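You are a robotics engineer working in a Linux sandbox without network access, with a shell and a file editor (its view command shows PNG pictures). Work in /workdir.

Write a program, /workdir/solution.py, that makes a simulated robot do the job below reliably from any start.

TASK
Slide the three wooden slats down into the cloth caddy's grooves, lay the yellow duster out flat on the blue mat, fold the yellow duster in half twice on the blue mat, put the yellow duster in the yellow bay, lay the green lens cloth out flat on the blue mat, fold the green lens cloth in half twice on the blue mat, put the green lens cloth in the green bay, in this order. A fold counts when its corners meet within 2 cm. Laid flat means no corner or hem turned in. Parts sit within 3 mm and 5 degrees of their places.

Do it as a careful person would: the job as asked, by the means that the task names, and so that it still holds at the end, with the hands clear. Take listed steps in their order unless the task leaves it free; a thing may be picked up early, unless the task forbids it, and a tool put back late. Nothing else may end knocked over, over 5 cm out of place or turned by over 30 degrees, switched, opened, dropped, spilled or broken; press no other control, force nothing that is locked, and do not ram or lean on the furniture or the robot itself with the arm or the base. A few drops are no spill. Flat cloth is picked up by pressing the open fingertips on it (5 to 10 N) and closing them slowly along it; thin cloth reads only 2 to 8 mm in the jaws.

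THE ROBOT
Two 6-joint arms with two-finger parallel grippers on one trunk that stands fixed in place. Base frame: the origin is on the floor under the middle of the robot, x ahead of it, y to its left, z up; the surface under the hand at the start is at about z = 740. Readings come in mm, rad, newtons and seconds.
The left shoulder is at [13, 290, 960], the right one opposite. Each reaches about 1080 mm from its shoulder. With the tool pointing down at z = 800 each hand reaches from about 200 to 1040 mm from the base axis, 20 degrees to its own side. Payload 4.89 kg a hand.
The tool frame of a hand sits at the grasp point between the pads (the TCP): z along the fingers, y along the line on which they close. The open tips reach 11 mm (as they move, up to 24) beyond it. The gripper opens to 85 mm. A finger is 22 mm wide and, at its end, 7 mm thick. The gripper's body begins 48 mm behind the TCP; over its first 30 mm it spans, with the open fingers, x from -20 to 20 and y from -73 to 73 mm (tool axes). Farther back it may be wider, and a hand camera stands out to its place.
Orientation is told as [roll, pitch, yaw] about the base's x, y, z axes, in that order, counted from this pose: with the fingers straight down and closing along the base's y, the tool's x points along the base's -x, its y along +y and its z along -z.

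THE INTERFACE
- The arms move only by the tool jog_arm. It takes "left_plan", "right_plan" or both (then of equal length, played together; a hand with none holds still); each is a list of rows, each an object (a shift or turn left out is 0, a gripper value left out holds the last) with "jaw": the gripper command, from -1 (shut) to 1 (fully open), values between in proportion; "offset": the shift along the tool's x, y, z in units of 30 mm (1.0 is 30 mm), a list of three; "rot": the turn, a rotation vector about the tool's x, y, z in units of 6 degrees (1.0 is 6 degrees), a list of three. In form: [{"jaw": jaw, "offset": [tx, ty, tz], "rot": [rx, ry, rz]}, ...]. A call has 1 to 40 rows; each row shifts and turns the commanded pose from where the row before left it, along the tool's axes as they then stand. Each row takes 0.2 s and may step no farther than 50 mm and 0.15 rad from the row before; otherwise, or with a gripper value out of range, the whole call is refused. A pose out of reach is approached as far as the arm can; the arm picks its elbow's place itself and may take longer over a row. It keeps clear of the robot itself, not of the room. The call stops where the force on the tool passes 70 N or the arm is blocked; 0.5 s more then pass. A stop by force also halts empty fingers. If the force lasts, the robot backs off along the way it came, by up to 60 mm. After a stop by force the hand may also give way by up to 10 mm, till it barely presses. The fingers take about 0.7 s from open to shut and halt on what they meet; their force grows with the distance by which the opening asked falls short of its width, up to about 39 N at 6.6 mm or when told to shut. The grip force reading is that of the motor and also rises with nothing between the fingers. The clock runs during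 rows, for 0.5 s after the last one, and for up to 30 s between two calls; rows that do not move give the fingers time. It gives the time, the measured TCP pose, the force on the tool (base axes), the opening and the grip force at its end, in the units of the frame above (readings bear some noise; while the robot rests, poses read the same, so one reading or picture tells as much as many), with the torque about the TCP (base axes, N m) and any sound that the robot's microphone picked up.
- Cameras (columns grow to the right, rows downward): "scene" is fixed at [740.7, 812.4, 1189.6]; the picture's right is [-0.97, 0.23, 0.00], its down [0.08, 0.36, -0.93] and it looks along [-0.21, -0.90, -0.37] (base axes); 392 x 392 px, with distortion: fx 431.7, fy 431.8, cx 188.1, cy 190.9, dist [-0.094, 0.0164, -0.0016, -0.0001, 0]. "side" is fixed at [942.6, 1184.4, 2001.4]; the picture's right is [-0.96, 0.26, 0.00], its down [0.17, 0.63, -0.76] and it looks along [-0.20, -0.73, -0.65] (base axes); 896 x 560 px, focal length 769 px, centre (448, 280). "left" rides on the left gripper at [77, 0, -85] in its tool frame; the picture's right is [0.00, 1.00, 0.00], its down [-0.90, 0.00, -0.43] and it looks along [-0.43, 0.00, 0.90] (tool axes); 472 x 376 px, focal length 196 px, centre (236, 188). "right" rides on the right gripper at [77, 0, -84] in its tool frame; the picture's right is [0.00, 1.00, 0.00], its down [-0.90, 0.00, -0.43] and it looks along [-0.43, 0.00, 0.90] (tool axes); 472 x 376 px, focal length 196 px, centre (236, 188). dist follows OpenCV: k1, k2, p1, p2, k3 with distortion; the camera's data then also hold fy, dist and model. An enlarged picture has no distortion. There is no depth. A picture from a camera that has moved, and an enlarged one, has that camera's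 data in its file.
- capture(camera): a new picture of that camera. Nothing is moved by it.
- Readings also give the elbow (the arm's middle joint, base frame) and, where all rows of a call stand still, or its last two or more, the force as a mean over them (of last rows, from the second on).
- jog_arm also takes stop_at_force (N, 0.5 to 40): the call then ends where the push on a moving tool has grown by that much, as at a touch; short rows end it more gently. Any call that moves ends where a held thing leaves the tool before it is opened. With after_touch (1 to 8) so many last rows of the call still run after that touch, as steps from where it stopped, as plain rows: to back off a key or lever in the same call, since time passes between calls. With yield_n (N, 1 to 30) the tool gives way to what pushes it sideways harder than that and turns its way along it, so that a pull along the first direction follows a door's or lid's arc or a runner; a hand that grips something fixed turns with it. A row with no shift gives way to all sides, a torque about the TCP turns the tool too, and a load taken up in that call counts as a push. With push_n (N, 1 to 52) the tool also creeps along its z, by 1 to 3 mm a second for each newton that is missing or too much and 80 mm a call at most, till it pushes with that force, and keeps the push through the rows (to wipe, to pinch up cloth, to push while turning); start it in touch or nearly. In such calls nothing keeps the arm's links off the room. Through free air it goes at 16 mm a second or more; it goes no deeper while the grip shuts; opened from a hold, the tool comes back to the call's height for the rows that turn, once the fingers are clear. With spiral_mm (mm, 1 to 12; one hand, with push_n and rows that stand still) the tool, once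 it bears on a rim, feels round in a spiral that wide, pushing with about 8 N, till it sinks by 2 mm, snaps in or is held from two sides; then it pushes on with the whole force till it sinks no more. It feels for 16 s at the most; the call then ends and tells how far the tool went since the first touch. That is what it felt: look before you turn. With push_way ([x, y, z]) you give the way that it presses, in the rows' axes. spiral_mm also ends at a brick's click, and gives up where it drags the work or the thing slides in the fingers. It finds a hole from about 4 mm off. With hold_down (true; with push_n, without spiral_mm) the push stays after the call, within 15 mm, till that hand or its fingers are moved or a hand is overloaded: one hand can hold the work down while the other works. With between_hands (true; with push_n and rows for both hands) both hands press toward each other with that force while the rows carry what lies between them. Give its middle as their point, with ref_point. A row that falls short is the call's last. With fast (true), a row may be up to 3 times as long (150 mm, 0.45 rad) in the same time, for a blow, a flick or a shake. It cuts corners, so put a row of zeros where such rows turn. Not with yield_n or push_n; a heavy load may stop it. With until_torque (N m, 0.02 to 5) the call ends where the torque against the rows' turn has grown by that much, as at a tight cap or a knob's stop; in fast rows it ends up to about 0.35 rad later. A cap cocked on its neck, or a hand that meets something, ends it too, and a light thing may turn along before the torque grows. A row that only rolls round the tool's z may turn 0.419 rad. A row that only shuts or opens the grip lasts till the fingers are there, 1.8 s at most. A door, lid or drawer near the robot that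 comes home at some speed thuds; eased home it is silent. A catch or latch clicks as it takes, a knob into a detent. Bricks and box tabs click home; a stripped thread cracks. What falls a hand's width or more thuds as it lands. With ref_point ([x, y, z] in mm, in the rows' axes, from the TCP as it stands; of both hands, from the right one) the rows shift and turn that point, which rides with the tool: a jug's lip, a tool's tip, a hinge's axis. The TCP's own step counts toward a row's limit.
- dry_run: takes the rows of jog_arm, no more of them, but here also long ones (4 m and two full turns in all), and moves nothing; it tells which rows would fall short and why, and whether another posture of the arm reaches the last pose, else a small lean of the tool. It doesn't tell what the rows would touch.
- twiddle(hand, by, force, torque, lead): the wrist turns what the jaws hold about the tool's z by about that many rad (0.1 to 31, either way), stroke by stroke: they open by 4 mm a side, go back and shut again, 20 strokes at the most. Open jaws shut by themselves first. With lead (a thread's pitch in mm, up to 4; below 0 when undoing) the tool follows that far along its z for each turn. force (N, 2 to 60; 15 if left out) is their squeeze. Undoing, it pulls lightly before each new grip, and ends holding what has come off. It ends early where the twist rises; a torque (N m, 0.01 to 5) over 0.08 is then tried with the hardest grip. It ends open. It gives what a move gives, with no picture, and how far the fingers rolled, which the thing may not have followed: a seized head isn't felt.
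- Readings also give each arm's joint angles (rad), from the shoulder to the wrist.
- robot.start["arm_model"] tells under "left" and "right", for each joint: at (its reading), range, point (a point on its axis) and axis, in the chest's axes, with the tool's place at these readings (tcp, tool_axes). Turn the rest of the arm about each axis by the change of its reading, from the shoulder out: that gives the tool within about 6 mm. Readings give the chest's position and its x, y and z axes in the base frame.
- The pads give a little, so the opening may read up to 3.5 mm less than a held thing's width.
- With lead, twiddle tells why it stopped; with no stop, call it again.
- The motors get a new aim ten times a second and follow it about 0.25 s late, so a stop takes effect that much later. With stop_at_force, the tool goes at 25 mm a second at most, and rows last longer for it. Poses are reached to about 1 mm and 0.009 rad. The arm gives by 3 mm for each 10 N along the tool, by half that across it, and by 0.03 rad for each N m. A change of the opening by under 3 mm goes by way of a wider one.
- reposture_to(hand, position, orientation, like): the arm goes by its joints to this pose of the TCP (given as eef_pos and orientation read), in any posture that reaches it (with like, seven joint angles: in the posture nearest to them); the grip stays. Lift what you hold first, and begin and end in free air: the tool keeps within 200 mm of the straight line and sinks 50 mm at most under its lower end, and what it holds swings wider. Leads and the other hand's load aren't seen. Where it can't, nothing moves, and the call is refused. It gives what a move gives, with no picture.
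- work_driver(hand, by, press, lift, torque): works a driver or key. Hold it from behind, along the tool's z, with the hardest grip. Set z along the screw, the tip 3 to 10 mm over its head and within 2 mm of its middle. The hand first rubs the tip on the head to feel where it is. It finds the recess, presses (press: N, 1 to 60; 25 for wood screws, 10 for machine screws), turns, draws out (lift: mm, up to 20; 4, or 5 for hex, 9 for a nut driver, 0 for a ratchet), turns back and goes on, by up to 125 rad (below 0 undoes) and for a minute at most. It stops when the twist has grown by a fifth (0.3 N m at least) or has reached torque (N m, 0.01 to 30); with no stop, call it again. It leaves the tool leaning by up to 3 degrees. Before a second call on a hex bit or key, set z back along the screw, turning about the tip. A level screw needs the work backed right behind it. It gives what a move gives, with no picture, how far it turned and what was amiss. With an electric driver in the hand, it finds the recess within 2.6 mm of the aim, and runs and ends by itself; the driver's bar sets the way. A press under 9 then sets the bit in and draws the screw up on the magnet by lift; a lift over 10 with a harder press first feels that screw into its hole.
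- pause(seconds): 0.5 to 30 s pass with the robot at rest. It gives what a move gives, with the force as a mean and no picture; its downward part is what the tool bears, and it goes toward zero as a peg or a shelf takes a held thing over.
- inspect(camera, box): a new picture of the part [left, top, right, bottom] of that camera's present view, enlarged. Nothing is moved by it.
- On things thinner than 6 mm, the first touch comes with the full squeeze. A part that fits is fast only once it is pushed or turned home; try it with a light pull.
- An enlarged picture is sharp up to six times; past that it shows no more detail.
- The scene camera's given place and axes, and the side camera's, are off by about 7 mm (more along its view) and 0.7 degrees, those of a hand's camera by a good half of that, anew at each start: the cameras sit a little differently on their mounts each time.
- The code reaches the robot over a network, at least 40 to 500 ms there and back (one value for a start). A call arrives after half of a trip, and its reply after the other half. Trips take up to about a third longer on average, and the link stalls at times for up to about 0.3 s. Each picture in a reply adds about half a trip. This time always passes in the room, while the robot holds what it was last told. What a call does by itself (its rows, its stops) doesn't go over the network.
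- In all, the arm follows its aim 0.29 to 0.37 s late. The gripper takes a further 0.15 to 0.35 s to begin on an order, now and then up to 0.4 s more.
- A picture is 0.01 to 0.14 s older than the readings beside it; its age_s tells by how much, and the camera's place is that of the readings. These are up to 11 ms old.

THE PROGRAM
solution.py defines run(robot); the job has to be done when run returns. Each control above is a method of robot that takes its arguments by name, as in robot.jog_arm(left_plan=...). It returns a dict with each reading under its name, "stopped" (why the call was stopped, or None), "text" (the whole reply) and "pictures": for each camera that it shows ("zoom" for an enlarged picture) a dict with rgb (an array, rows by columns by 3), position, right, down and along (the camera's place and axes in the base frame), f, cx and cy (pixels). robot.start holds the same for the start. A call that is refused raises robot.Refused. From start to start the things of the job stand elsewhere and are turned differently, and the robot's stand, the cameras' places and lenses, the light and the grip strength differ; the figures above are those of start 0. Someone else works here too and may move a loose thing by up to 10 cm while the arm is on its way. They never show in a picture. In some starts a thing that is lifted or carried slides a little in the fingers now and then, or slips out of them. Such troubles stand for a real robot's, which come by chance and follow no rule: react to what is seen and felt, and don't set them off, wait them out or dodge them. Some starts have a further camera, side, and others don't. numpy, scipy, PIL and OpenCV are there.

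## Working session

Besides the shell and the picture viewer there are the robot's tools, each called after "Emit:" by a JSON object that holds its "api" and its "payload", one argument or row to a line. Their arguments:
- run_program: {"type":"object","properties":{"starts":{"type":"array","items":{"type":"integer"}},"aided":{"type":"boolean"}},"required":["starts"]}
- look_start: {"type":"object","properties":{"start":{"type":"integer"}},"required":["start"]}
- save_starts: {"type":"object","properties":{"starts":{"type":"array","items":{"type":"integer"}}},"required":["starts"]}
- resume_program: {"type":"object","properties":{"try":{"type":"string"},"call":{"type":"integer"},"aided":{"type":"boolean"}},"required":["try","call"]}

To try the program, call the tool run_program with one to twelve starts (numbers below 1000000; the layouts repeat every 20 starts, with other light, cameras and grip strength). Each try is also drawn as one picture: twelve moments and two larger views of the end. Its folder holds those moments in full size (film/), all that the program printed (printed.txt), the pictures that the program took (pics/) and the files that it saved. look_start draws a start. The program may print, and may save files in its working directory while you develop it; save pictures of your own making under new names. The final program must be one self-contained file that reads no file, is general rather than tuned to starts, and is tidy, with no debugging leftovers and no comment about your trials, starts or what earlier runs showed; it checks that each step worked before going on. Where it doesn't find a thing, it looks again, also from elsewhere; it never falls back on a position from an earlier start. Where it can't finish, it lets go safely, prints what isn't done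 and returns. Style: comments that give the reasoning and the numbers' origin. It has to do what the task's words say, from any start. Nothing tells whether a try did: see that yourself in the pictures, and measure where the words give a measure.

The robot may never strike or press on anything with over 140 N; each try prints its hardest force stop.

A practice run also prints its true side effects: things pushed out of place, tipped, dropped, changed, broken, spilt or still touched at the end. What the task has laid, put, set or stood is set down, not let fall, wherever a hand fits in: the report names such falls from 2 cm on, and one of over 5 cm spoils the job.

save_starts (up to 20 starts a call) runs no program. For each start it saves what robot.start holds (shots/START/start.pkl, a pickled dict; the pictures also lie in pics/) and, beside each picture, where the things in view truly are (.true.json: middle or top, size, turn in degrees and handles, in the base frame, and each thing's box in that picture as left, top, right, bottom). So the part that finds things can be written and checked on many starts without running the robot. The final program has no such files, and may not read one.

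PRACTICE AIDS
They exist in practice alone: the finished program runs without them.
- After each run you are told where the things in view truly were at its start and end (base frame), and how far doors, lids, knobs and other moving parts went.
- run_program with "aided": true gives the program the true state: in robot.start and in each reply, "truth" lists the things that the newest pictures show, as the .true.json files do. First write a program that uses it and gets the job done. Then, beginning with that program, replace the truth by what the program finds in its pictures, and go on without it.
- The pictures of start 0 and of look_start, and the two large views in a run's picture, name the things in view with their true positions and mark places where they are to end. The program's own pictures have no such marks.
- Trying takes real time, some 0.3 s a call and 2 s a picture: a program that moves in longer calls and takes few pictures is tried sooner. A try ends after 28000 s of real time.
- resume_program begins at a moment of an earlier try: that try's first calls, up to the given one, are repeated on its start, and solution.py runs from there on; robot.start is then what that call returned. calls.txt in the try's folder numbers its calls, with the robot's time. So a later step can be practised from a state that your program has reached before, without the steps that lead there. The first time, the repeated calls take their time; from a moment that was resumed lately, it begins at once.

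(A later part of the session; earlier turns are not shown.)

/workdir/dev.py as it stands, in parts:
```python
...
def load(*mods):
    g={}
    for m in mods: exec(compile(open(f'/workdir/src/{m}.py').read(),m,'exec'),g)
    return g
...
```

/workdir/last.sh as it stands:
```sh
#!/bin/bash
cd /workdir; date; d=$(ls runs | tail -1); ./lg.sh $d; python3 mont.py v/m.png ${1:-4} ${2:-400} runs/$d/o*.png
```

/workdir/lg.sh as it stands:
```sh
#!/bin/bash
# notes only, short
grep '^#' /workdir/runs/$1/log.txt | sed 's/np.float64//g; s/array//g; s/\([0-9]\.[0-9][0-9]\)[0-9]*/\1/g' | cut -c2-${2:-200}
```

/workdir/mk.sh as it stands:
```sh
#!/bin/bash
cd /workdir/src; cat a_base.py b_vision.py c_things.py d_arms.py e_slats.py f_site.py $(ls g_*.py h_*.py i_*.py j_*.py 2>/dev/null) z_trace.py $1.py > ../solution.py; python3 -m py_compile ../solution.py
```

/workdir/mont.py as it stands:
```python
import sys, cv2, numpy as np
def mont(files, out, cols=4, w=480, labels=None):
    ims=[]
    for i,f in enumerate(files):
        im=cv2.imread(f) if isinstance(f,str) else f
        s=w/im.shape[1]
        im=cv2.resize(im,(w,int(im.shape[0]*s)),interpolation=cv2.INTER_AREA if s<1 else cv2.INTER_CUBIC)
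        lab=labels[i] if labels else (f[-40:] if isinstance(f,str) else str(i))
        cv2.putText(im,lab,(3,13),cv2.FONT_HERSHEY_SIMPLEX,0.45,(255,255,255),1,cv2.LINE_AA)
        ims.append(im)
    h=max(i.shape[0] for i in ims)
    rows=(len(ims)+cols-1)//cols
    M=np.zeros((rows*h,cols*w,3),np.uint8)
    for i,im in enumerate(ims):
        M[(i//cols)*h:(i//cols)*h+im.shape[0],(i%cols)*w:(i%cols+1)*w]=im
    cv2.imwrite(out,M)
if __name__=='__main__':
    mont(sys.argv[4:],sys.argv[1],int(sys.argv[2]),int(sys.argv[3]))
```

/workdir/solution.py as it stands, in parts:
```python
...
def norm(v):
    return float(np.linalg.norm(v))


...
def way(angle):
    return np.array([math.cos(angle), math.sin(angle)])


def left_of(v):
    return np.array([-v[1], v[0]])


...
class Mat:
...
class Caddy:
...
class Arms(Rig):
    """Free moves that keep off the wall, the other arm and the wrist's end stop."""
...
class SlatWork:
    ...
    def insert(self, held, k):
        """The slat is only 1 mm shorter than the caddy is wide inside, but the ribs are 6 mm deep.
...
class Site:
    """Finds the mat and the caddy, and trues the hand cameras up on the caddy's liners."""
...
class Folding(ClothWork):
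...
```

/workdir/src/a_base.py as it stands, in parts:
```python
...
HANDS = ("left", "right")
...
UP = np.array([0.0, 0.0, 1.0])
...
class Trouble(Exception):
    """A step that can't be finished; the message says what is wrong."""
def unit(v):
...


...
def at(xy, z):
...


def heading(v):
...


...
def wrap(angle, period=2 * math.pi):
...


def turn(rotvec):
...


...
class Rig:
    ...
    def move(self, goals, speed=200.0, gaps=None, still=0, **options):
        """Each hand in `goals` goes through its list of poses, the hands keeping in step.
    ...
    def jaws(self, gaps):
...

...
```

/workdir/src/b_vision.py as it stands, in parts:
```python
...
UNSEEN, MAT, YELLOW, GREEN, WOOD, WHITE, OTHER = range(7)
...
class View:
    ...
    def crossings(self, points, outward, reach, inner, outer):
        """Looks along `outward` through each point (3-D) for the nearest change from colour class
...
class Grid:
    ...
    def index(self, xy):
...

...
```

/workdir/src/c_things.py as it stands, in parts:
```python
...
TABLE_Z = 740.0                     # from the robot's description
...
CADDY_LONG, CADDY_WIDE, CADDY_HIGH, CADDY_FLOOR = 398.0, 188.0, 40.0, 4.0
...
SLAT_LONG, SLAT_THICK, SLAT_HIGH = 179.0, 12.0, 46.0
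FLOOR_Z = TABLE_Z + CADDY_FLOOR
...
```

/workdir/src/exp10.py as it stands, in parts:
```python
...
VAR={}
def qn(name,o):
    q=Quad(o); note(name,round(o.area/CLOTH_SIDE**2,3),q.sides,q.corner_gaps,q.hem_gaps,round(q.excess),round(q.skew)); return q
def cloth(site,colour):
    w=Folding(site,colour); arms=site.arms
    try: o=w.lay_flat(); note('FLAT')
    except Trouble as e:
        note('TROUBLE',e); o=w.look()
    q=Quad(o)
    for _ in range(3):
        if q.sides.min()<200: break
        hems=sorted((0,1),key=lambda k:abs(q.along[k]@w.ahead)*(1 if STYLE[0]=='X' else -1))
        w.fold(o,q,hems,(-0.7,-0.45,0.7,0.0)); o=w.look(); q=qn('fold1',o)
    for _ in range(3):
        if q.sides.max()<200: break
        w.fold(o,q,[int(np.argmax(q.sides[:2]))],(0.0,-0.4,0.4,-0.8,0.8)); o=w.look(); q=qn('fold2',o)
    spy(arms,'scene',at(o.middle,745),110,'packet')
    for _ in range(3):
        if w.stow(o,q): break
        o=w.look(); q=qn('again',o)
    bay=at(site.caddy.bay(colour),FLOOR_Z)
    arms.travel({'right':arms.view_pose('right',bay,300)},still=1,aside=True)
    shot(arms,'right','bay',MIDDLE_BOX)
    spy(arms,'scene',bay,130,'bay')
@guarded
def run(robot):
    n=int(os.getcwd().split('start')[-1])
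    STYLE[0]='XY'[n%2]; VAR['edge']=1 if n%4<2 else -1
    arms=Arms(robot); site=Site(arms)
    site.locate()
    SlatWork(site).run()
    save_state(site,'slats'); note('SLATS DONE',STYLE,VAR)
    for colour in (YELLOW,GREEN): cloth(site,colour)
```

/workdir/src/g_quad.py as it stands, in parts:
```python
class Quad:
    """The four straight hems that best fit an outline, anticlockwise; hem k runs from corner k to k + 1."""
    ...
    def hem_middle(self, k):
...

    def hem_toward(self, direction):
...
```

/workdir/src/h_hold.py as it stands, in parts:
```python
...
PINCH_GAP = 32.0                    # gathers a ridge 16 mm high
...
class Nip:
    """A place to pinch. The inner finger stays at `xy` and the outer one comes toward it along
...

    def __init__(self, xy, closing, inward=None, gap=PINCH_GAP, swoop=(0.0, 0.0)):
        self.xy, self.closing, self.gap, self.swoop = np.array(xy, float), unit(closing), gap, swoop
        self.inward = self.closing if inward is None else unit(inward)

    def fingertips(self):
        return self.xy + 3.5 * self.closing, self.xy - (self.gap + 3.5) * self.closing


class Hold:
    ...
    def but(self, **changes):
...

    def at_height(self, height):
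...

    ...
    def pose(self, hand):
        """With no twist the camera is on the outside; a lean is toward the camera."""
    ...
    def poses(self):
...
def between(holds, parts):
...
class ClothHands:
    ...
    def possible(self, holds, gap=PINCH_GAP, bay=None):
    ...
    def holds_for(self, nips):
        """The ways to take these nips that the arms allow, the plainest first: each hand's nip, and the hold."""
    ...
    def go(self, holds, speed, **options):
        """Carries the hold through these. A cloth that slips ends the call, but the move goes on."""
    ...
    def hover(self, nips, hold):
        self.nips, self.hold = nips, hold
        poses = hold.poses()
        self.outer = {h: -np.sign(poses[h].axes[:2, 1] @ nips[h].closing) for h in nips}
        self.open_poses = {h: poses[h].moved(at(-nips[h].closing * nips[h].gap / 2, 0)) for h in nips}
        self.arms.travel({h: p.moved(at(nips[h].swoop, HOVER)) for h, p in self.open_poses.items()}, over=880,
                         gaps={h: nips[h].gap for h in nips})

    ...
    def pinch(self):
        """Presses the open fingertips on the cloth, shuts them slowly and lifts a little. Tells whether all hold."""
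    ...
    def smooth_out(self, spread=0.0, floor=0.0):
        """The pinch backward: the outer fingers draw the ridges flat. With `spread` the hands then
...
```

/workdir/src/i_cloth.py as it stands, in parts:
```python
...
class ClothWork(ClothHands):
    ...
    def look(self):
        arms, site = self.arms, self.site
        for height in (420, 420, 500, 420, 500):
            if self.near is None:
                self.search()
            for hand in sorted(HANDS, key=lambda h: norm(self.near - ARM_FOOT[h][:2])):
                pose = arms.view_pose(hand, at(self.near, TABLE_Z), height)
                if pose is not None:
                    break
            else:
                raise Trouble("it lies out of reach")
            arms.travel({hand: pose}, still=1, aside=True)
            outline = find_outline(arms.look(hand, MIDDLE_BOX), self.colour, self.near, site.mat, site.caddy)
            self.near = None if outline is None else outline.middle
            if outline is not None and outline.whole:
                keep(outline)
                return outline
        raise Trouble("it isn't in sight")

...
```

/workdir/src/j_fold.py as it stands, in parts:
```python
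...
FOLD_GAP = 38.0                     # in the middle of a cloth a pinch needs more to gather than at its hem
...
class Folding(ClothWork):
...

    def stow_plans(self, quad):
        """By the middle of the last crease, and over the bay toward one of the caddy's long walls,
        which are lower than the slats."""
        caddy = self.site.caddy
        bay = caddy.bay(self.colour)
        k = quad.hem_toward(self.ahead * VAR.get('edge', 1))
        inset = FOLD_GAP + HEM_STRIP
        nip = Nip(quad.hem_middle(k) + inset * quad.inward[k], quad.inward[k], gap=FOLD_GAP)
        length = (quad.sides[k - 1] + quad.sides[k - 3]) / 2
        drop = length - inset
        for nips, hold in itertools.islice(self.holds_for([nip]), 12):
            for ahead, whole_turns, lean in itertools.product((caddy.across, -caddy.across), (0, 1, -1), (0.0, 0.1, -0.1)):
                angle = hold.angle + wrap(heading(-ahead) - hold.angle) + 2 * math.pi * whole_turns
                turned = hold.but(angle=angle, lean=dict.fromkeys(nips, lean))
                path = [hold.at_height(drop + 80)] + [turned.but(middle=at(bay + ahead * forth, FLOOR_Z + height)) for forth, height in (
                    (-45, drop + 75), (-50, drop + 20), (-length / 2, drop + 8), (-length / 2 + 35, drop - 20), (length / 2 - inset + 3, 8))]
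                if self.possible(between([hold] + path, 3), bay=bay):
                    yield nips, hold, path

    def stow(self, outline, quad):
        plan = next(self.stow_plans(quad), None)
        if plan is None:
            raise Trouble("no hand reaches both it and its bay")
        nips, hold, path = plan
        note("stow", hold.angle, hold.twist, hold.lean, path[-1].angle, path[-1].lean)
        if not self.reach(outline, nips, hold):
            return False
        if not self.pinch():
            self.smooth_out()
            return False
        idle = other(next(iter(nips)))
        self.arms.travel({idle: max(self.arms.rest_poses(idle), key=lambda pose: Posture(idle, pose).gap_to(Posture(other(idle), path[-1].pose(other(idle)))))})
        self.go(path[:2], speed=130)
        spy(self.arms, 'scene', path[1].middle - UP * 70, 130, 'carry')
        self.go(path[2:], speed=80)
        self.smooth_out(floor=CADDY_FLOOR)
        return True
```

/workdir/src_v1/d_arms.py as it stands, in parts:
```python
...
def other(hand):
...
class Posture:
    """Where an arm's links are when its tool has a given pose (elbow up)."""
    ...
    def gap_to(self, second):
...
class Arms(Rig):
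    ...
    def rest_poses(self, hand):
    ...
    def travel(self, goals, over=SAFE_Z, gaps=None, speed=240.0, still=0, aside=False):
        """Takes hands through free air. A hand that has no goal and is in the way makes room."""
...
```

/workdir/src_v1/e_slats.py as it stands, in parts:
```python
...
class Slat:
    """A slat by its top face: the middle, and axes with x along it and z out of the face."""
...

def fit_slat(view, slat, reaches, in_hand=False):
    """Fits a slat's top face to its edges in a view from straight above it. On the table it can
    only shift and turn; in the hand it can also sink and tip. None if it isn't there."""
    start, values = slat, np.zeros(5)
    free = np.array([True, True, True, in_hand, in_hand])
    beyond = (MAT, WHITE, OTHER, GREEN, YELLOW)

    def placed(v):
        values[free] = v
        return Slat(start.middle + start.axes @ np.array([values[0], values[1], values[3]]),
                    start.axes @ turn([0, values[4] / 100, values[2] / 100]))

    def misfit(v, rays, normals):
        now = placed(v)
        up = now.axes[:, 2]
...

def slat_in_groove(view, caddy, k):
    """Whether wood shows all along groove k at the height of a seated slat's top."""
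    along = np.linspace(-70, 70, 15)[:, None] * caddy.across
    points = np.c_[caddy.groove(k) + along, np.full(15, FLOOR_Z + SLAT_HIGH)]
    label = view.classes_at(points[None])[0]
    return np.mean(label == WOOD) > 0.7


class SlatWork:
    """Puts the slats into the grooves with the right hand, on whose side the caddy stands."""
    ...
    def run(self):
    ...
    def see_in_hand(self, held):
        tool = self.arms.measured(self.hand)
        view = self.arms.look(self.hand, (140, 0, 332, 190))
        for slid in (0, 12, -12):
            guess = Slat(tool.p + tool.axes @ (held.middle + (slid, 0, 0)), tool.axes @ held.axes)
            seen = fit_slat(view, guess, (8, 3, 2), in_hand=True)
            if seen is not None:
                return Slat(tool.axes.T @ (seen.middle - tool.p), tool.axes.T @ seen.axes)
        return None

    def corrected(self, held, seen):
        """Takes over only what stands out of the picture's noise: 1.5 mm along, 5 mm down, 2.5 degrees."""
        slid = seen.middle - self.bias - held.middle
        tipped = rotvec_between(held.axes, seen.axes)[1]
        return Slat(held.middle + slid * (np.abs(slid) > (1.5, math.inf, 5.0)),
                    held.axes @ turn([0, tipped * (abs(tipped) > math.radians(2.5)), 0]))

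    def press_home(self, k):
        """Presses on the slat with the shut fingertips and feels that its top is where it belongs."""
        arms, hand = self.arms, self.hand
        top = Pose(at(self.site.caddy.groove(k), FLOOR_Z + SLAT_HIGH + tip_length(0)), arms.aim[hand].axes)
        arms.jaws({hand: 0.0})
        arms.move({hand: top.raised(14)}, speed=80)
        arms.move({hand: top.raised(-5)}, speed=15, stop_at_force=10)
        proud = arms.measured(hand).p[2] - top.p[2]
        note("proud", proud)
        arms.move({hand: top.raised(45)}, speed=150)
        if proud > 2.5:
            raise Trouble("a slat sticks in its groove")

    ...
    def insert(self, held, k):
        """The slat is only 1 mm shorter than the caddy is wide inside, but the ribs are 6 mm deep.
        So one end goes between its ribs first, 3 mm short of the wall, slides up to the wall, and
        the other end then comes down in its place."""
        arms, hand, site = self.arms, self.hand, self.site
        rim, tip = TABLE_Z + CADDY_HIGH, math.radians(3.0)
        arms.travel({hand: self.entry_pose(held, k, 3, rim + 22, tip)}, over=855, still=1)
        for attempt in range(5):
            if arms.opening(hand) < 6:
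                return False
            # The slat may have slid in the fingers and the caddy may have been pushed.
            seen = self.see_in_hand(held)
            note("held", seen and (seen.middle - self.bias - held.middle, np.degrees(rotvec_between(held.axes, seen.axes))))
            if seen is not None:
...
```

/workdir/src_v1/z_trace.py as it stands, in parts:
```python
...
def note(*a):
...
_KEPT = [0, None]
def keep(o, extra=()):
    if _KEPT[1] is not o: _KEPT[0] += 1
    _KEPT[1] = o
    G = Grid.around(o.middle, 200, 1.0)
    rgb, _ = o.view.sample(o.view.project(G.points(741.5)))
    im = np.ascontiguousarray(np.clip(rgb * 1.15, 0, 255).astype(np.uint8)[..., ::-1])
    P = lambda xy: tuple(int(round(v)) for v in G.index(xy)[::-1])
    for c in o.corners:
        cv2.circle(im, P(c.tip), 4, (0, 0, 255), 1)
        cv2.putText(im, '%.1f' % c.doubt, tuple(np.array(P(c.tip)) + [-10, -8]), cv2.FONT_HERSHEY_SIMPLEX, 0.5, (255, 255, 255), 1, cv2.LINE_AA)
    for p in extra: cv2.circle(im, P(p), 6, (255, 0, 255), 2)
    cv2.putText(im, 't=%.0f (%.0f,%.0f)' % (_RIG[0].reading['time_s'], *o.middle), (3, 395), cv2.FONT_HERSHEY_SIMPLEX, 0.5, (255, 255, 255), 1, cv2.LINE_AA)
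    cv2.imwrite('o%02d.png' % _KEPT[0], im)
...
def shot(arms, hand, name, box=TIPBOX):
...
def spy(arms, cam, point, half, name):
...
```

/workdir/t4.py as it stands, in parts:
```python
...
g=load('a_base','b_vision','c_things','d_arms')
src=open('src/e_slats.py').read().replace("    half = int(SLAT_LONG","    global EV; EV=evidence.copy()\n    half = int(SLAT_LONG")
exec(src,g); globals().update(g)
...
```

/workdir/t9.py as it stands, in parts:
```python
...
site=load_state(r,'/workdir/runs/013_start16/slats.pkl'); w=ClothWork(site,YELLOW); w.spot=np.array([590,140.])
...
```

```bash
cd /workdir; ./last.sh 4 400
```

```text
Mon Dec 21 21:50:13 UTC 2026
t=401 before 0.35 [202.1 218.3 119.7 194.7] [65.5  0.8 20.1 12.9] [55.7 17.5 28.4 55.7] 18 40
t=406 bare 0
t=414 pinched [3.3] [3.3]
t=431 before 0.23 [113.6 178.3 163.5 208.6] [ 8.8 18.7 13.6 93.8] [14.1 16.9 89.7 81.3] 4 24
t=437 bare 0
t=444 pinched [3.1] [2.4]
t=463 after 0.21 [126.5 154.4 140.7 143.2] [ 0.9 16.5 25.5 47.9] [13.3 16.4 40.  44.8] 4 9
```

View /workdir/v/m.png

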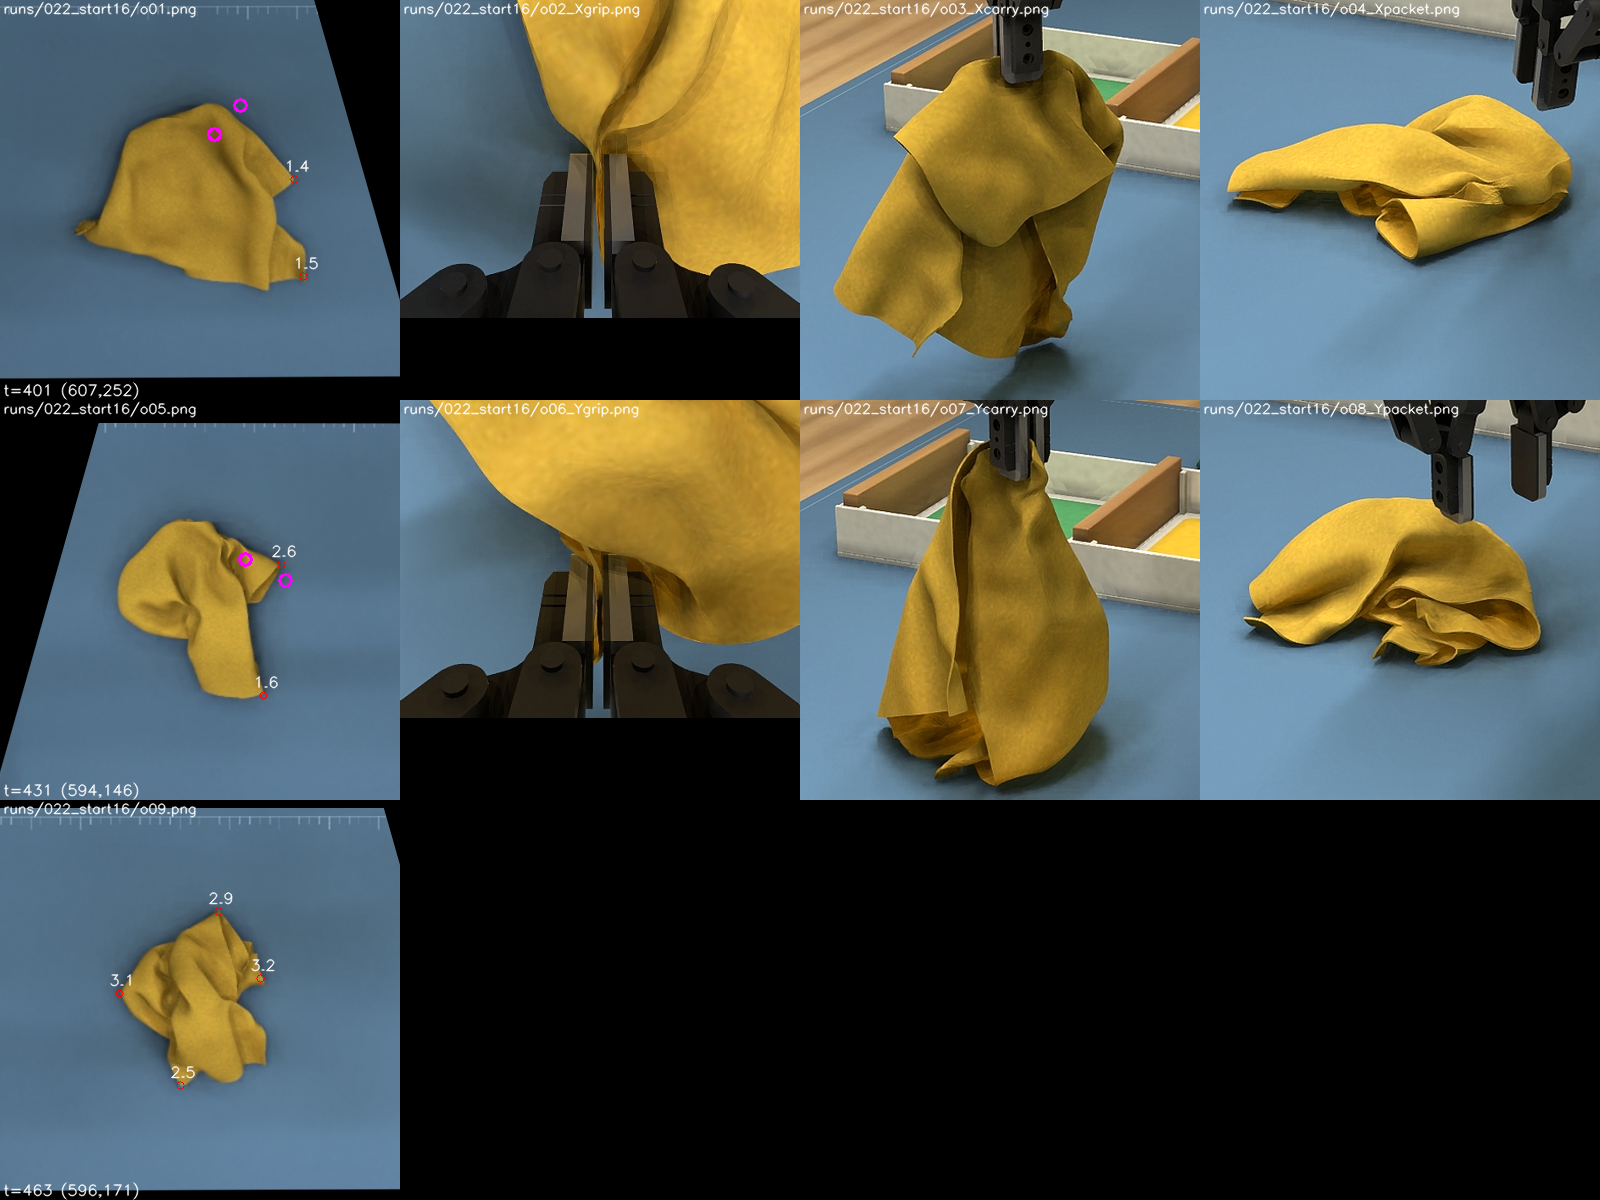

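```bash
cd /workdir; ./lg.sh 013_start15 200 | head -50; grep -n "seat" -B8 runs/013_start15/log.txt | cut -c1-200 | tail -60; echo; ./lg.sh 013_start8 200 | head; tail -25 runs/013_start8/log.txt | cut -c1-250
```

```text
t=35 calibrated right [ 634.8 -199.3] 0.01 [ 3.4 -4.2 -5.3] [-0.2 -0.1  0. ] 0.24
t=35 calibrated left [ 634.8 -199.3] 0.01 [-4.1 -1.  -4.3] [ 0.5  0.1 -0.5] 0.33
t=49 bias [ 0.5 -0.4  4. ]
t=55 held (([ 0.1, -0.6,  4.7]), ([ 0. , -4.8, -0.5]))
t=55 caddy [ 635.2 -199.2] 0.05 0.03
t=64 seat 1 17.0 False
t=67 held (([ 1.9, -0.6,  7.5]), ([ 0. ,  4.6, -0.6]))
t=67 caddy [ 635.3 -199.2] 0.02 0.05
t=78 seat 1 9.4 False
t=86 proud 20.20
t=87 EXC Traceback (most recent call last):
18-   t=54.6 w=76 r n13 p[ 822.7 -200.3  847.3] e[-0.1 -0.5 -0.7] F[-0.3 -0.8  0.1] o12.0 |   
19-#t=55 held (array([ 0.1, -0.6,  4.7]), array([ 0. , -4.8, -0.5]))
20-#t=55 caddy [ 635.2 -199.2] 0.05 0.03
21-   t=56.9 w=82 r n3 p[ 822.2 -200.4  828.5] e[-1.  -0.4 -0.6] F[ 0.2 -0.1 -0.8] o12.0 |   
22-   t=58.1 w=84 r n1 p[ 823.9 -199.9  829.5] e[0.7 0.1 0.4] F[-1.   0.7 -0.5] o12.0 |   
23-   t=59.2 w=85 r n1 p[ 823.1 -200.3  828.4] e[-0.1 -0.3 -0.7] F[ 0.2 -0.5 -1. ] o12.0 |   
24-   t=62.5 w=90 r n12 p[ 823.7 -199.1  812.9] e[0.5 0.4 1.5] F[-0.6  1.   1.9] o12.0 |  {'stop_at_force': 12} 
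25-   t=64.4 w=93 r n7 p[ 823.8 -198.8  802.4] e[ 0.6  1.  22. ] F[-0.2  0.2  0.4] o12.0 |  {'stop_at_force': 12} stopped in row 6 (right hand): the force on the tool changed by as much as was asked; 
26:#t=64 seat 1 17.0 False
--
28-#t=67 held (array([ 1.9, -0.6,  7.5]), array([ 0. ,  4.6, -0.6]))
29-#t=67 caddy [ 635.3 -199.2] 0.02 0.05
30-   t=68.8 w=102 r n2 p[ 823.5 -202.   835.6] e[ 0.2 -0.8 -1.1] F[-0.2 -0.5 -1.1] o12.0 |   
31-   t=69.9 w=104 r n1 p[ 822.7 -201.2  837.3] e[-0.6 -0.   0.6] F[-0.3  0.3 -0.7] o12.0 |   
32-   t=71.0 w=105 r n1 p[ 824.2 -201.2  835.8] e[ 0.9 -0.  -0.9] F[-0.4  0.2  0.1] o12.0 |   
33-   t=72.0 w=107 r n1 p[ 823.3 -201.7  837.5] e[ 0.  -0.5  0.8] F[ 0.1  0.1 -2. ] o12.0 |   
34-   t=75.3 w=111 r n12 p[ 823.4 -201.3  819.4] e[ 0.1 -0.2  0.5] F[ 0.1  0.4 -0.7] o12.0 |  {'stop_at_force': 12} 
35-   t=77.5 w=115 r n7 p[ 823.5 -200.9  802.3] e[ 0.2  0.5 14.4] F[-0.2 -0.1  1.4] o12.0 |  {'stop_at_force': 12} stopped in row 7 (right hand): the force on the tool changed by as much as was asked;
36:#t=78 seat 1 9.4 False

t=32 calibrated right [ 520.4 -155.9] -1.15 [-1.4  2.4 10.2] [ 0.1 -0.1  0. ] 0.21
t=32 calibrated left [ 520.4 -155.9] -1.15 [ 2.1 -1.1  5.4] [ 0.   0.4 -0.2] 0.5
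t=46 bias [-0.6  1.   3. ]
t=51 held (([ 0.7, -0.8,  0. ]), ([ 0. , -1.3, -0.1]))
t=51 caddy [ 520.3 -156.2] -1.07 0.27
t=62 seat 1 -0.1 False
t=75 bias [0.8 1.1 2.8]
t=78 EXC Traceback (most recent call last):
   t=65.0 w=93 r n4 p[ 708.1 -160.2  855.2] e[ 0.1 -0.2 -0.4] F[ 1.   0.5 -0.8] o33.7 |   
   t=68.7 w=97 r n14 p[623.5  73.6 960.4] e[-0.9  0.5  0.4] F[-0.7 -0.1 -0.4] o33.7 |   
   t=71.2 w=100 r n6 p[581.3  75.3 821.1] e[-0.1 -0.7 -0.9] F[-0.4  0.2  0.2] o33.7 |   
   t=73.8 w=103 r n8 p[580.7  75.3 781.7] e[-0.7 -0.7 -0.3] F[-0.4 -0.1 -0.1] o33.7 |  {'stop_at_force': 8} 
   t=75.4 w=105 r n1 p[580.6  75.3 781.7] e[-0.8 -0.7 -0.3] F[-0.1 -0.1 -0.1] o12.0 |   
#t=75 bias [0.8 1.1 2.8]
   t=77.5 w=109 r n5 p[580.6  75.3 852.2] e[-0.8 -0.7  0.2] F[-0.1  0.1 -0.2] o0.2 |   
   t=78.4 w=111 r n14 p[580.7  75.2 851.9] e[ 60.4 230.8   3.6] F[-0.4 -0.3  0.2] o0.2 |   stopped in row 1 (right hand): the held thing left the tool; the commanded pose is now the measured one
#t=78 EXC Traceback (most recent call last):
  File "solution.py", line 1466, in run
    try: f(robot)
         ~^^^^^^^
  File "solution.py", line 1534, in run
    SlatWork(site).run()
    ~~~~~~~~~~~~~~~~~~^^
  File "solution.py", line 744, in run
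    if held is not None and self.insert(held, k):
                            ~~~~~~~~~~~^^^^^^^^^
  File "solution.py", line 842, in insert
    arms.travel({hand: self.entry_pose(held, k, 3, rim + 22, tip)}, over=855, still=1)
    ~~~~~~~~~~~^^^^^^^^^^^^^^^^^^^^^^^^^^^^^^^^^^^^^^^^^^^^^^^^^^^^^^^^^^^^^^^^^^^^^^^
  File "solution.py", line 590, in travel
    raise Trouble("a free move was stopped: " + stopped)
<run_path>.Trouble: a free move was stopped: stopped in row 1 (right hand): the held thing left the tool; the commanded pose is now the measured one
```

```bash
cd /workdir; for d in runs/013_* runs/010_*; do echo $d $(grep '^#.*seat' $d/log.txt | awk '{print $4}' | tr '\n' ' ') '|' $(grep '^#.*proud' $d/log.txt | awk '{printf "%.1f ", $3}'); done; grep -h '^#.*held' runs/013_*/log.txt | sed 's/array//g' | cut -c1-100; grep -l "left the tool" runs/*/log.txt
```

```text
runs/013_start0 -0.2 -0.2 -0.3 |
runs/013_start13 -0.1 4.9 -0.4 | 0.0
runs/013_start15 17.0 9.4 | 20.2
runs/013_start16 -0.2 0.1 -0.1 |
runs/013_start2 -0.4 0.2 -0.2 |
runs/013_start3 -0.4 0.1 6.2 | 0.1
runs/013_start6 -0.2 -0.1 2.7 | -0.1
runs/013_start7 0.2 -0.1 -0.1 |
runs/013_start8 -0.1 |
runs/013_start9 0.0 -0.3 0.2 |
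runs/010_start0 0.2 -0.2 0.0 |
runs/010_start1 2.9 2.9 2.8 3.0 2.9 |
runs/010_start10 |
runs/010_start14 -0.1 -0.0 0.3 |
runs/010_start16 0.0 0.3 -0.2 |
runs/010_start19 |
runs/010_start3 |
runs/010_start6 |
#t=52 held (([ 0.1,  0.1, -0.1]), ([ 0. , -0.9,  0.1]))
#t=85 held (([ 0.8, -0.2, -4.3]), ([-0. ,  2.2,  0.1]))
#t=114 held (([ 0.2,  0.3, -1.5]), ([ 0. , -0.8,  0. ]))
#t=55 held (([-0.1, -1.8, -0.7]), ([ 0., -1.,  0.]))
#t=89 held (([ 0.8, -1.4, -5.1]), ([ 0. ,  2.4, -0.1]))
#t=123 held (([-0.2,  0.6,  0.7]), ([-0. , -3.1,  0.4]))
#t=55 held (([ 0.1, -0.6,  4.7]), ([ 0. , -4.8, -0.5]))
#t=67 held (([ 1.9, -0.6,  7.5]), ([ 0. ,  4.6, -0.6]))
#t=53 held (([ 1.3, -0.3, -0.7]), ([ 0. , -0.9, -0. ]))
#t=84 held (([ 1.8, -0.2, -1.4]), ([-0. ,  1.6,  0.1]))
#t=111 held (([ 0.9, -0.1, -0.7]), ([-0. , -0.9,  0. ]))
#t=54 held (([-0.4,  0.4,  0.9]), ([-0. , -1.3,  0.1]))
#t=92 held (([-1.3, -0.8,  0.3]), ([-0. ,  0.3, -0.1]))
#t=129 held (([-1.3, -0.1, -1.8]), ([0. , 0.6, 0.1]))
#t=67 held (([ 0.6, -0.7,  1.5]), ([-0. , -3.5, -0.2]))
#t=138 held (([-0.5,  0.3, -2.2]), ([-0. ,  0.1, -0. ]))
#t=176 held (([ 1.5, -0.3,  4.9]), ([ 0. , -0.1,  0.1]))
#t=62 held (([ 1.3, -0.2, -3. ]), ([ 0. , -0.5, -0.2]))
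#t=97 held (([ 1.2,  0.8, -4.1]), ([-0. ,  0.4, -0. ]))
#t=129 held (([-0.3,  0.3,  1.5]), ([ 0. , -0.7,  0.1]))
#t=49 held (([ 0.4, -0.2,  1.4]), ([ 0. , -1.5,  0.1]))
#t=77 held (([-0. ,  0.6,  0.4]), ([ 0. , -1.5, -0.2]))
#t=104 held (([-0.1,  0.2, -1.8]), ([-0. , -0.6,  0.2]))
#t=51 held (([ 0.7, -0.8,  0. ]), ([ 0. , -1.3, -0.1]))
#t=55 held (([ 1.2,  1.1, -0.4]), ([ 0. , -0.5, -0.1]))
#t=83 held (([ 0.4,  0.1, -0.6]), ([-0. ,  0.7, -0. ]))
#t=117 held (([ 0.7,  1.5, -2.1]), ([0. , 0.4, 0.1]))
runs/010_start14/log.txt
runs/010_start16/log.txt
runs/011_start16/log.txt
runs/013_start0/log.txt
runs/013_start13/log.txt
runs/013_start3/log.txt
runs/013_start6/log.txt
runs/013_start8/log.txt
runs/019_start16/log.txt
```

```bash
cd /workdir; python3 - <<'E'
import re
p='src/e_slats.py'; s=open(p).read()
a=s.index('def fit_slat('); b=s.index('def slat_in_groove')
s=s[:a]+'''def fit_slat(view, slat, reaches, sure_of_ends=False):
    """Shifts and turns a slat's top face onto its edges in a view from straight above it.
    None if it isn't there."""
    start, values = slat, np.zeros(3)
    # Cloth over an end looks like that end, so on the table an end counts only against the mat.
    beyond = (MAT, WHITE, OTHER) + (GREEN, YELLOW) * sure_of_ends

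    def placed(v):
        return Slat(start.middle + start.axes[:, :2] @ v[:2], start.axes @ turn([0, 0, v[2] / 100]))

    def misfit(v, rays, normals):
        now = placed(v)
        up = now.axes[:, 2]
        hits = view.place + rays * (((now.middle - view.place) @ up) / (rays @ up))[:, None]
        local = ((hits - now.middle) @ now.axes)[:, :2]
        off = np.sum(local * normals, axis=1) - np.abs(normals) @ np.array([SLAT_LONG, SLAT_THICK]) / 2
        return np.r_[off, 0.01 * v]

    along = np.linspace(-0.46, 0.46, 56) * SLAT_LONG
    local = np.array([(x, s * SLAT_THICK / 2, 0, s) for s in (1, -1) for x in along]
                     + [(s * SLAT_LONG / 2, y, s, 0) for s in (1, -1) for y in np.linspace(-3, 3, 7)])
    for reach in reaches:
        slat = placed(values)
        points = slat.middle + local[:, :2] @ slat.axes[:, :2].T
        outward = local[:, 2:] @ slat.axes[:, :2].T
        rays, normals = [], []
        for chosen, span in ((local[:, 2] == 0, min(reach, 9.0)), (local[:, 2] != 0, 2 * reach)):
            found, pixels = view.crossings(points[chosen], outward[chosen], span, WOOD, beyond)
            rays.append(view.rays(pixels))
            normals.append(local[chosen][found, 2:])
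        if len(rays[0]) < 16 or len(rays[1]) < 3:
            return None
        result = optimize.least_squares(misfit, values, args=(np.concatenate(rays), np.concatenate(normals)),
                                        loss="cauchy", f_scale=reach / 10)
        values = result.x
    return placed(values) if np.median(np.abs(result.fun)) < 1.0 else None


'''+s[b:]
s=s.replace("""    beyond = (MAT, WHITE, OTHER) + (GREEN, YELLOW) * sure_of_ends
""","""    beyond = (MAT, WHITE, OTHER, GREEN, YELLOW)
""").replace("""        for chosen, span in ((local[:, 2] == 0, min(reach, 9.0)), (local[:, 2] != 0, 2 * reach)):
            found, pixels = view.crossings(points[chosen], outward[chosen], span, WOOD, beyond)
""","""        for chosen, span, outer in ((local[:, 2] == 0, min(reach, 9.0), beyond[:5 if sure_of_ends else 2]),
                                    (local[:, 2] != 0, 2 * reach, beyond[:5 if sure_of_ends else 3])):
            found, pixels = view.crossings(points[chosen], outward[chosen], span, WOOD, outer)
""")
s=s.replace("fit_slat(view, guess, (8, 3, 2), in_hand=True)","fit_slat(view, guess, (5, 2, 1.5), True)")
a=s.index('    def corrected('); b=s.index('    def press_home')
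s=s[:a]+'''    def corrected(self, held, seen):
        slid = (seen.middle - self.bias - held.middle)[0]
        return Slat(held.middle + (slid * (abs(slid) > 1.5), 0, 0), held.axes)

'''+s[b:]
s=s.replace("rim, tip = TABLE_Z + CADDY_HIGH, math.radians(3.0)","rim, tip = TABLE_Z + CADDY_HIGH, math.radians(4.5)")
open(p,'w').write(s)

p='src/h_hold.py'; s=open(p).read()
s=s.replace("""gap=PINCH_GAP, swoop=(0.0, 0.0)):
        self.xy, self.closing, self.gap, self.swoop = np.array(xy, float), unit(closing), gap, swoop
""","""gap=PINCH_GAP, swoop=(0.0, 0.0), even=False):
        self.xy, self.closing, self.gap, self.swoop = np.array(xy, float), unit(closing), gap, swoop
        self.share = 0.0 if even else 1.0
""")
s=s.replace("""        return self.xy + 3.5 * self.closing, self.xy - (self.gap + 3.5) * self.closing""",
"""        middle = self.xy - self.share * self.gap / 2 * self.closing
        return middle + (self.gap / 2 + 3.5) * self.closing, middle - (self.gap / 2 + 3.5) * self.closing""")
s=s.replace("self.outer = {h: -np.sign(poses[h].axes[:2, 1] @ nips[h].closing) for h in nips}","self.outer = {h: -np.sign(poses[h].axes[:2, 1] @ nips[h].closing) * nips[h].share for h in nips}")
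s=s.replace("at(-nips[h].closing * nips[h].gap / 2, 0)) for h in nips}","at(-nips[h].closing * nips[h].share * nips[h].gap / 2, 0)) for h in nips}")
open(p,'w').write(s)

p='src/j_fold.py'; s=open(p).read()
a=s.index('    def stow_plans(')
s=s[:a]+'''    def stow_plans(self, quad):
        """By the middle of the last crease, and over the bay toward one of the caddy's long walls,
        which are lower than the slats."""
        caddy = self.site.caddy
        bay = caddy.bay(self.colour)
        k = quad.hem_toward(self.ahead)
        if VAR['stow'] == 'X':
            inset, pitch = 22.0, -0.13
            nip = Nip(quad.hem_middle(k) + inset * quad.inward[k], quad.inward[k], gap=32.0)
        else:
            inset, pitch = 11.0, 0.0
            nip = Nip(quad.hem_middle(k) + inset * quad.inward[k], quad.along[k], quad.inward[k], gap=FOLD_GAP, even=True)
        length = (quad.sides[k - 1] + quad.sides[k - 3]) / 2
        drop = length - 22
        for nips, hold in itertools.islice(self.holds_for([nip]), 12):
            for ahead, whole_turns, lean in itertools.product((caddy.across, -caddy.across), (0, 1, -1), (0.0, 0.1, -0.1)):
                angle = hold.angle + wrap(heading(-ahead) - hold.angle) + 2 * math.pi * whole_turns
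                turned = hold.but(angle=angle, lean=dict.fromkeys(nips, lean))
                path = [hold.at_height(drop + 80)] + [turned.but(middle=at(bay + ahead * forth, FLOOR_Z + height)) for forth, height in (
                    (-45, drop + 75), (-50, drop + 20), (-length / 2, drop + 8), (-length / 2 + 35, drop - 20), (length / 2 - inset, 10))]
                path[-1] = path[-1].but(pitch=1.5 * pitch)
                if self.possible(between([hold] + path, 3), gap=18 if pitch else FOLD_GAP, bay=bay):
                    yield nips, hold.but(pitch=pitch), path, ahead

    def stow(self, outline, quad):
        plan = next(self.stow_plans(quad), None)
        if plan is None:
            raise Trouble("no hand reaches both it and its bay")
        nips, hold, path, ahead = plan
        note("stow", VAR['stow'], hold.angle, hold.twist, hold.lean, path[-1].angle, path[-1].lean)
        if not self.reach(outline, nips, hold):
            return False
        if not self.pinch():
            self.smooth_out()
            return False
        hand = next(iter(nips))
        shot(self.arms, hand, 'grip', (150, 150, 322, 290))
        idle = other(hand)
        self.arms.travel({idle: max(self.arms.rest_poses(idle), key=lambda pose: Posture(idle, pose).gap_to(Posture(hand, path[-1].pose(hand))))})
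        self.go(path[:2], speed=130)
        spy(self.arms, 'scene', path[1].middle - UP * 70, 130, 'carry')
        self.go(path[2:], speed=80)
        if VAR['stow'] == 'X':
            self.arms.jaws({hand: 18.0})
            self.go([self.hold.but(middle=self.hold.middle + at(ahead * forth, up)) for forth, up in ((3, 8), (10, 25), (10, 70))], speed=60)
        else:
            self.smooth_out(floor=CADDY_FLOOR + 3)
        return True
'''
open(p,'w').write(s)
p='src/exp10.py'; s=open(p).read()
s=s.replace("VAR['edge']=1 if n%4<2 else -1","VAR['stow']='XY'[n%4//2]")
s=s.replace("""    SlatWork(site).run()
""","""    try: SlatWork(site).run()
    except Trouble as e:
        note('SLAT TROUBLE',e); arms.jaws({'right':40.}); arms.move({'right':arms.aim['right'].at_height(950)})
""")
s=s.replace("""    for colour in (YELLOW,GREEN): cloth(site,colour)""","""    for colour in (YELLOW,GREEN):
        try: cloth(site,colour)
        except Trouble as e:
            note('CLOTH TROUBLE',e); arms.jaws({h:40. for h in HANDS}); arms.move({h:arms.aim[h].at_height(1000) for h in HANDS})""")
s=s.replace("""    q=Quad(o)
    for _ in range(3):
        if q.sides.min()<200""","""    q=Quad(o)
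    if w.ahead is None: w.ahead=np.array([-1.,0])
    for _ in range(3):
        if q.sides.min()<200""")
open(p,'w').write(s)
E
./mk.sh exp10; cat t9.py | head -40
```

```text
import pickle,sys,numpy as np,os
os.chdir('/tmp'); sys.path.insert(0,'/workdir')
from solution import *
class R: pass
r=R(); r.start=pickle.load(open('/workdir/shots/16/start.pkl','rb'))
site=load_state(r,'/workdir/runs/013_start16/slats.pkl'); w=ClothWork(site,YELLOW); w.spot=np.array([590,140.])
a=np.array([597,25.]);b=np.array([597,295.]);u=unit(b-a);f=left_of(u);gap=26;L=136;turn_to=.7;pitch=.5
nips=[Nip(a+13*u+f*gap/2,f,f,gap),Nip(b-13*u+f*gap/2,f,f,gap)]
for nips,hold in itertools.islice(w.holds_for(nips),2):
  for fw in (-1,1):
    ahead=fw*way(turn_to)
    P=lambda d,z,p=0: hold.but(middle=at(w.spot+ahead*d,TABLE_Z+z),angle=turn_to,pitch=p*fw)
    H=L-gap/2
    path=[hold.at_height(40),hold.at_height(H+20),P(-130,H+20),P(-110,H+3),P(-55,H-30),P(65,6,pitch)]
    print(vars(hold),[w.possible([p]) for p in path],[w.possible([p],False) for p in path])
```

```bash
cd /workdir; ls shots shots/16 shots/16/pics; python3 -c "
import json,glob
print(json.dumps(json.load(open(glob.glob('shots/16/pics/*side*.true.json')[0] if glob.glob('shots/16/pics/*side*.true.json') else glob.glob('shots/16/pics/*scene*.true.json')[0])))[:1500])"
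```

```text
shots:
0
1
10
11
12
13
14
15
16
17
18
19
2
3
4
5
6
7
8
9

shots/16:
pics
start.pkl

shots/16/pics:
000_left.json
000_left.png
000_left.true.json
000_right.json
000_right.png
000_right.true.json
000_scene.json
000_scene.png
000_scene.true.json
000_side.json
000_side.png
000_side.true.json
{"time_s": 0.0, "things": [{"name": "cloth caddy", "centre": [648.0, -171.0, 760.0], "size": [188.0, 398.0, 40.0], "yaw": -90.0, "tilt": 0, "foot_top_z": [740.0, 780.0], "box": [194, 242, 504, 450]}, {"name": "caddy slat", "centre": [546.0, 68.0, 763.0], "size": [179.0, 12.0, 46.0], "yaw": -102.0, "tilt": 0, "foot_top_z": [740.0, 786.0], "box": [486, 336, 571, 451]}, {"name": "caddy slat", "centre": [785.0, -13.0, 763.0], "size": [179.0, 12.0, 46.0], "yaw": 172.0, "tilt": 0, "foot_top_z": [740.0, 786.0], "box": [259, 400, 404, 491]}, {"name": "caddy slat", "centre": [697.0, 108.0, 763.0], "size": [179.0, 12.0, 46.0], "yaw": 52.0, "tilt": 0, "foot_top_z": [740.0, 786.0], "box": [449, 400, 463, 549]}, {"name": "yellow duster", "centre": [554.0, 263.0, 754.0], "corners": [[476.0, 272.0, 752.0], [536.0, 141.0, 741.0], [675.0, 241.0, 741.0], [606.0, 348.0, 752.0]], "top_z": 798.0, "box": [549, 427, 717, 560]}, {"name": "blue mat", "top": [670.0, 100.0, 740.0], "size": [1300.0, 540.0], "yaw": 90.0}, {"name": "yellow bay", "top": [554.0, -172.0, 744.0], "size": [176.0, 176.0], "yaw": 0.0}, {"name": "green lens cloth", "centre": [592.0, -437.0, 756.0], "corners": [[479.0, -421.0, 741.0], [483.0, -501.0, 761.0], [686.0, -417.0, 741.0], [672.0, -368.0, 749.0]], "top_z": 796.0, "box": [253, 199, 358, 283]}, {"name": "green bay", "top": [742.0, -171.0, 744.0], "size": [176.0, 176.0], "yaw": 0.0}]}
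```

```bash
cd /workdir; python3 - <<'E'
p='src/z_trace.py'; s=open(p).read()
s=s.replace("""        try: f(robot)
""","""        try: f(Tap(robot))
""")
s+='''_TRUE = {}
class Tap:
    def __init__(s, r): s._r = r; s.start = r.start; s.Refused = r.Refused
    def __getattr__(s, n):
        def call(**k):
            r = getattr(s._r, n)(**k)
            for t in r.get('truth') or []: _TRUE[t['name']] = t
            return r
        return call
def true_cloth(colour):
    t = _TRUE.get('yellow duster' if colour == YELLOW else 'green lens cloth')
    if not t or 'corners' not in t: return ''
    c = np.array(t['corners']); d = np.sort([norm(a - b) for a, b in itertools.combinations(c, 2)])
    return 'TRUE d%s z%s top %s' % (d.round().astype(int), (c[:, 2] - 740).round().astype(int), t.get('top_z', 0) - 740)
'''
s=s.replace("    _KEPT[1] = o\n","    if _KEPT[1] is not o: note('pic', _KEPT[0], true_cloth(o.colour))\n    _KEPT[1] = o\n")
open(p,'w').write(s)
p='src/i_cloth.py'; s=open(p).read()
s=s.replace("                keep(outline)\n","                outline.colour = self.colour; keep(outline)\n")
open(p,'w').write(s)
p='src/exp10.py'; s=open(p).read()
s=s.replace("    spy(arms,'scene',bay,130,'bay')\n","    spy(arms,'scene',bay,130,'bay'); note('INBAY',true_cloth(colour))\n")
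open(p,'w').write(s)
E
./mk.sh exp10
cat > t11.py <<'E'
import pickle,sys,numpy as np,os,json,glob
os.chdir('/tmp'); sys.path.insert(0,'/workdir')
from solution import *
import solution
class R: pass
def world(n):
    r=R(); r.start=pickle.load(open('/workdir/shots/%d/start.pkl'%n,'rb'))
    T={}
    for f in glob.glob('/workdir/shots/%d/pics/*.true.json'%n):
        for t in json.load(open(f))['things']: T[t['name']]=t
    arms=Arms(r); site=Site(arms); m=Mat.__new__(Mat); m.middle=np.array(T['blue mat']['top'][:2]); m.long,m.wide=1300,540
    a=math.radians(T['blue mat']['yaw']); m.along=way(a)*np.sign(way(a)[1]); m.across=-left_of(m.along)
    site.mat=arms.mat=m
    y,g=np.array(T['yellow bay']['top'][:2]),np.array(T['green bay']['top'][:2])
    site.caddy=Caddy((y+g)/2,heading(g-y)); return site,T
def quad(mid,ang,a,b):
    q=Quad.__new__(Quad); u,v=way(ang),left_of(way(ang))
    q.corners=np.array([mid-u*a/2-v*b/2,mid+u*a/2-v*b/2,mid+u*a/2+v*b/2,mid-u*a/2+v*b/2]); q.middle=mid
    st=np.roll(q.corners,-1,0)-q.corners; q.sides=np.linalg.norm(st,axis=1); q.along=st/q.sides[:,None]; q.inward=np.array([left_of(x) for x in q.along]); return q
if __name__=='__main__':
  for n in range(20):
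    site,T=world(n); out=[]
    for st in 'XY':
      VAR['stow']=st
      for col in (YELLOW,GREEN):
        w=Folding(site,col); w.ahead=np.array([-1.,0]); w.spot=np.array([max(570,site.mat.middle[0]-80),site.caddy.middle[1]+94+230])
        p=next(w.stow_plans(quad(w.spot,0,140,140)),None)
        out.append(None if p is None else (list(p[0])[0][0],round(p[3][1]),p[2][-1].lean))
    print(n,site.caddy.middle,out)
E
python3 t11.py
```

```text
0 [ 635. -200.] [('l', 1, {'left': 0.0}), ('r', 1, {'right': 0.0}), ('l', 1, {'left': 0.0}), ('r', 1, {'right': 0.0})]
1 [ 675. -200.] [('l', 1, {'left': 0.0}), ('r', 1, {'right': 0.0}), ('l', 1, {'left': 0.0}), ('r', 1, {'right': 0.0})]
2 [ 540.  -180.5] [('l', 1, {'left': 0.0}), ('l', 1, {'left': 0.0}), ('l', 1, {'left': 0.0}), ('l', 1, {'left': 0.0})]
3 [ 460.  -223.5] [('l', 1, {'left': 0.0}), ('l', 1, {'left': 0.0}), ('l', 1, {'left': 0.0}), ('l', 1, {'left': 0.0})]
4 [ 426.  -171.5] [('l', 1, {'left': 0.0}), ('l', 1, {'left': 0.0}), ('l', 1, {'left': 0.0}), ('l', 1, {'left': 0.0})]
5 [ 421. -184.] [('l', 1, {'left': 0.0}), ('l', 1, {'left': 0.0}), ('l', 1, {'left': 0.0}), ('l', 1, {'left': 0.0})]
6 [ 435. -200.] [('l', 1, {'left': 0.0}), ('l', 1, {'left': 0.0}), ('l', 1, {'left': 0.0}), ('l', 1, {'left': 0.0})]
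7 [ 532. -201.] [('l', 1, {'left': 0.0}), ('l', 1, {'left': 0.0}), ('l', 1, {'left': 0.0}), ('l', 1, {'left': 0.0})]
8 [ 520. -157.] [('l', 1, {'left': 0.0}), ('l', 1, {'left': 0.0}), ('r', 1, {'right': 0.0}), ('r', 1, {'right': 0.0})]
9 [ 527.  -195.5] [('l', 1, {'left': 0.0}), ('l', 1, {'left': 0.0}), ('l', 1, {'left': 0.0}), ('l', 1, {'left': 0.0})]
10 [ 498. -216.] [('l', 1, {'left': 0.0}), ('l', 1, {'left': 0.0}), ('l', 1, {'left': 0.0}), ('l', 1, {'left': 0.0})]
11 [ 485. -200.] [('l', 1, {'left': 0.0}), ('l', 1, {'left': 0.0}), ('l', 1, {'left': 0.0}), ('l', 1, {'left': 0.0})]
12 [ 435. -200.] [('l', 1, {'left': 0.0}), ('l', 1, {'left': 0.0}), ('l', 1, {'left': 0.0}), ('l', 1, {'left': 0.0})]
13 [ 635. -200.] [('l', 1, {'left': 0.0}), ('r', 1, {'right': 0.0}), ('l', 1, {'left': 0.0}), ('r', 1, {'right': 0.0})]
14 [ 535. -200.] [('l', 1, {'left': 0.0}), ('l', 1, {'left': 0.0}), ('l', 1, {'left': 0.0}), ('l', 1, {'left': 0.0})]
15 [ 635. -200.] [('l', 1, {'left': 0.0}), ('r', 1, {'right': 0.0}), ('l', 1, {'left': 0.0}), ('r', 1, {'right': 0.0})]
16 [ 648.  -171.5] [('l', 1, {'left': 0.0}), ('r', 1, {'right': 0.0}), ('r', 1, {'right': 0.0}), ('r', 1, {'right': 0.0})]
17 [ 452. -163.] [('l', 1, {'left': 0.0}), ('l', 1, {'left': 0.0}), ('r', 1, {'right': 0.0}), ('r', 1, {'right': 0.0})]
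18 [ 565. -237.] [('l', 1, {'left': 0.0}), ('r', 1, {'right': 0.0}), ('l', 1, {'left': 0.0}), ('l', -1, {'left': 0.1})]
19 [ 435. -250.] [('l', 1, {'left': 0.0}), ('l', 1, {'left': 0.0}), ('l', 1, {'left': 0.0}), ('l', 1, {'left': 0.0})]
```

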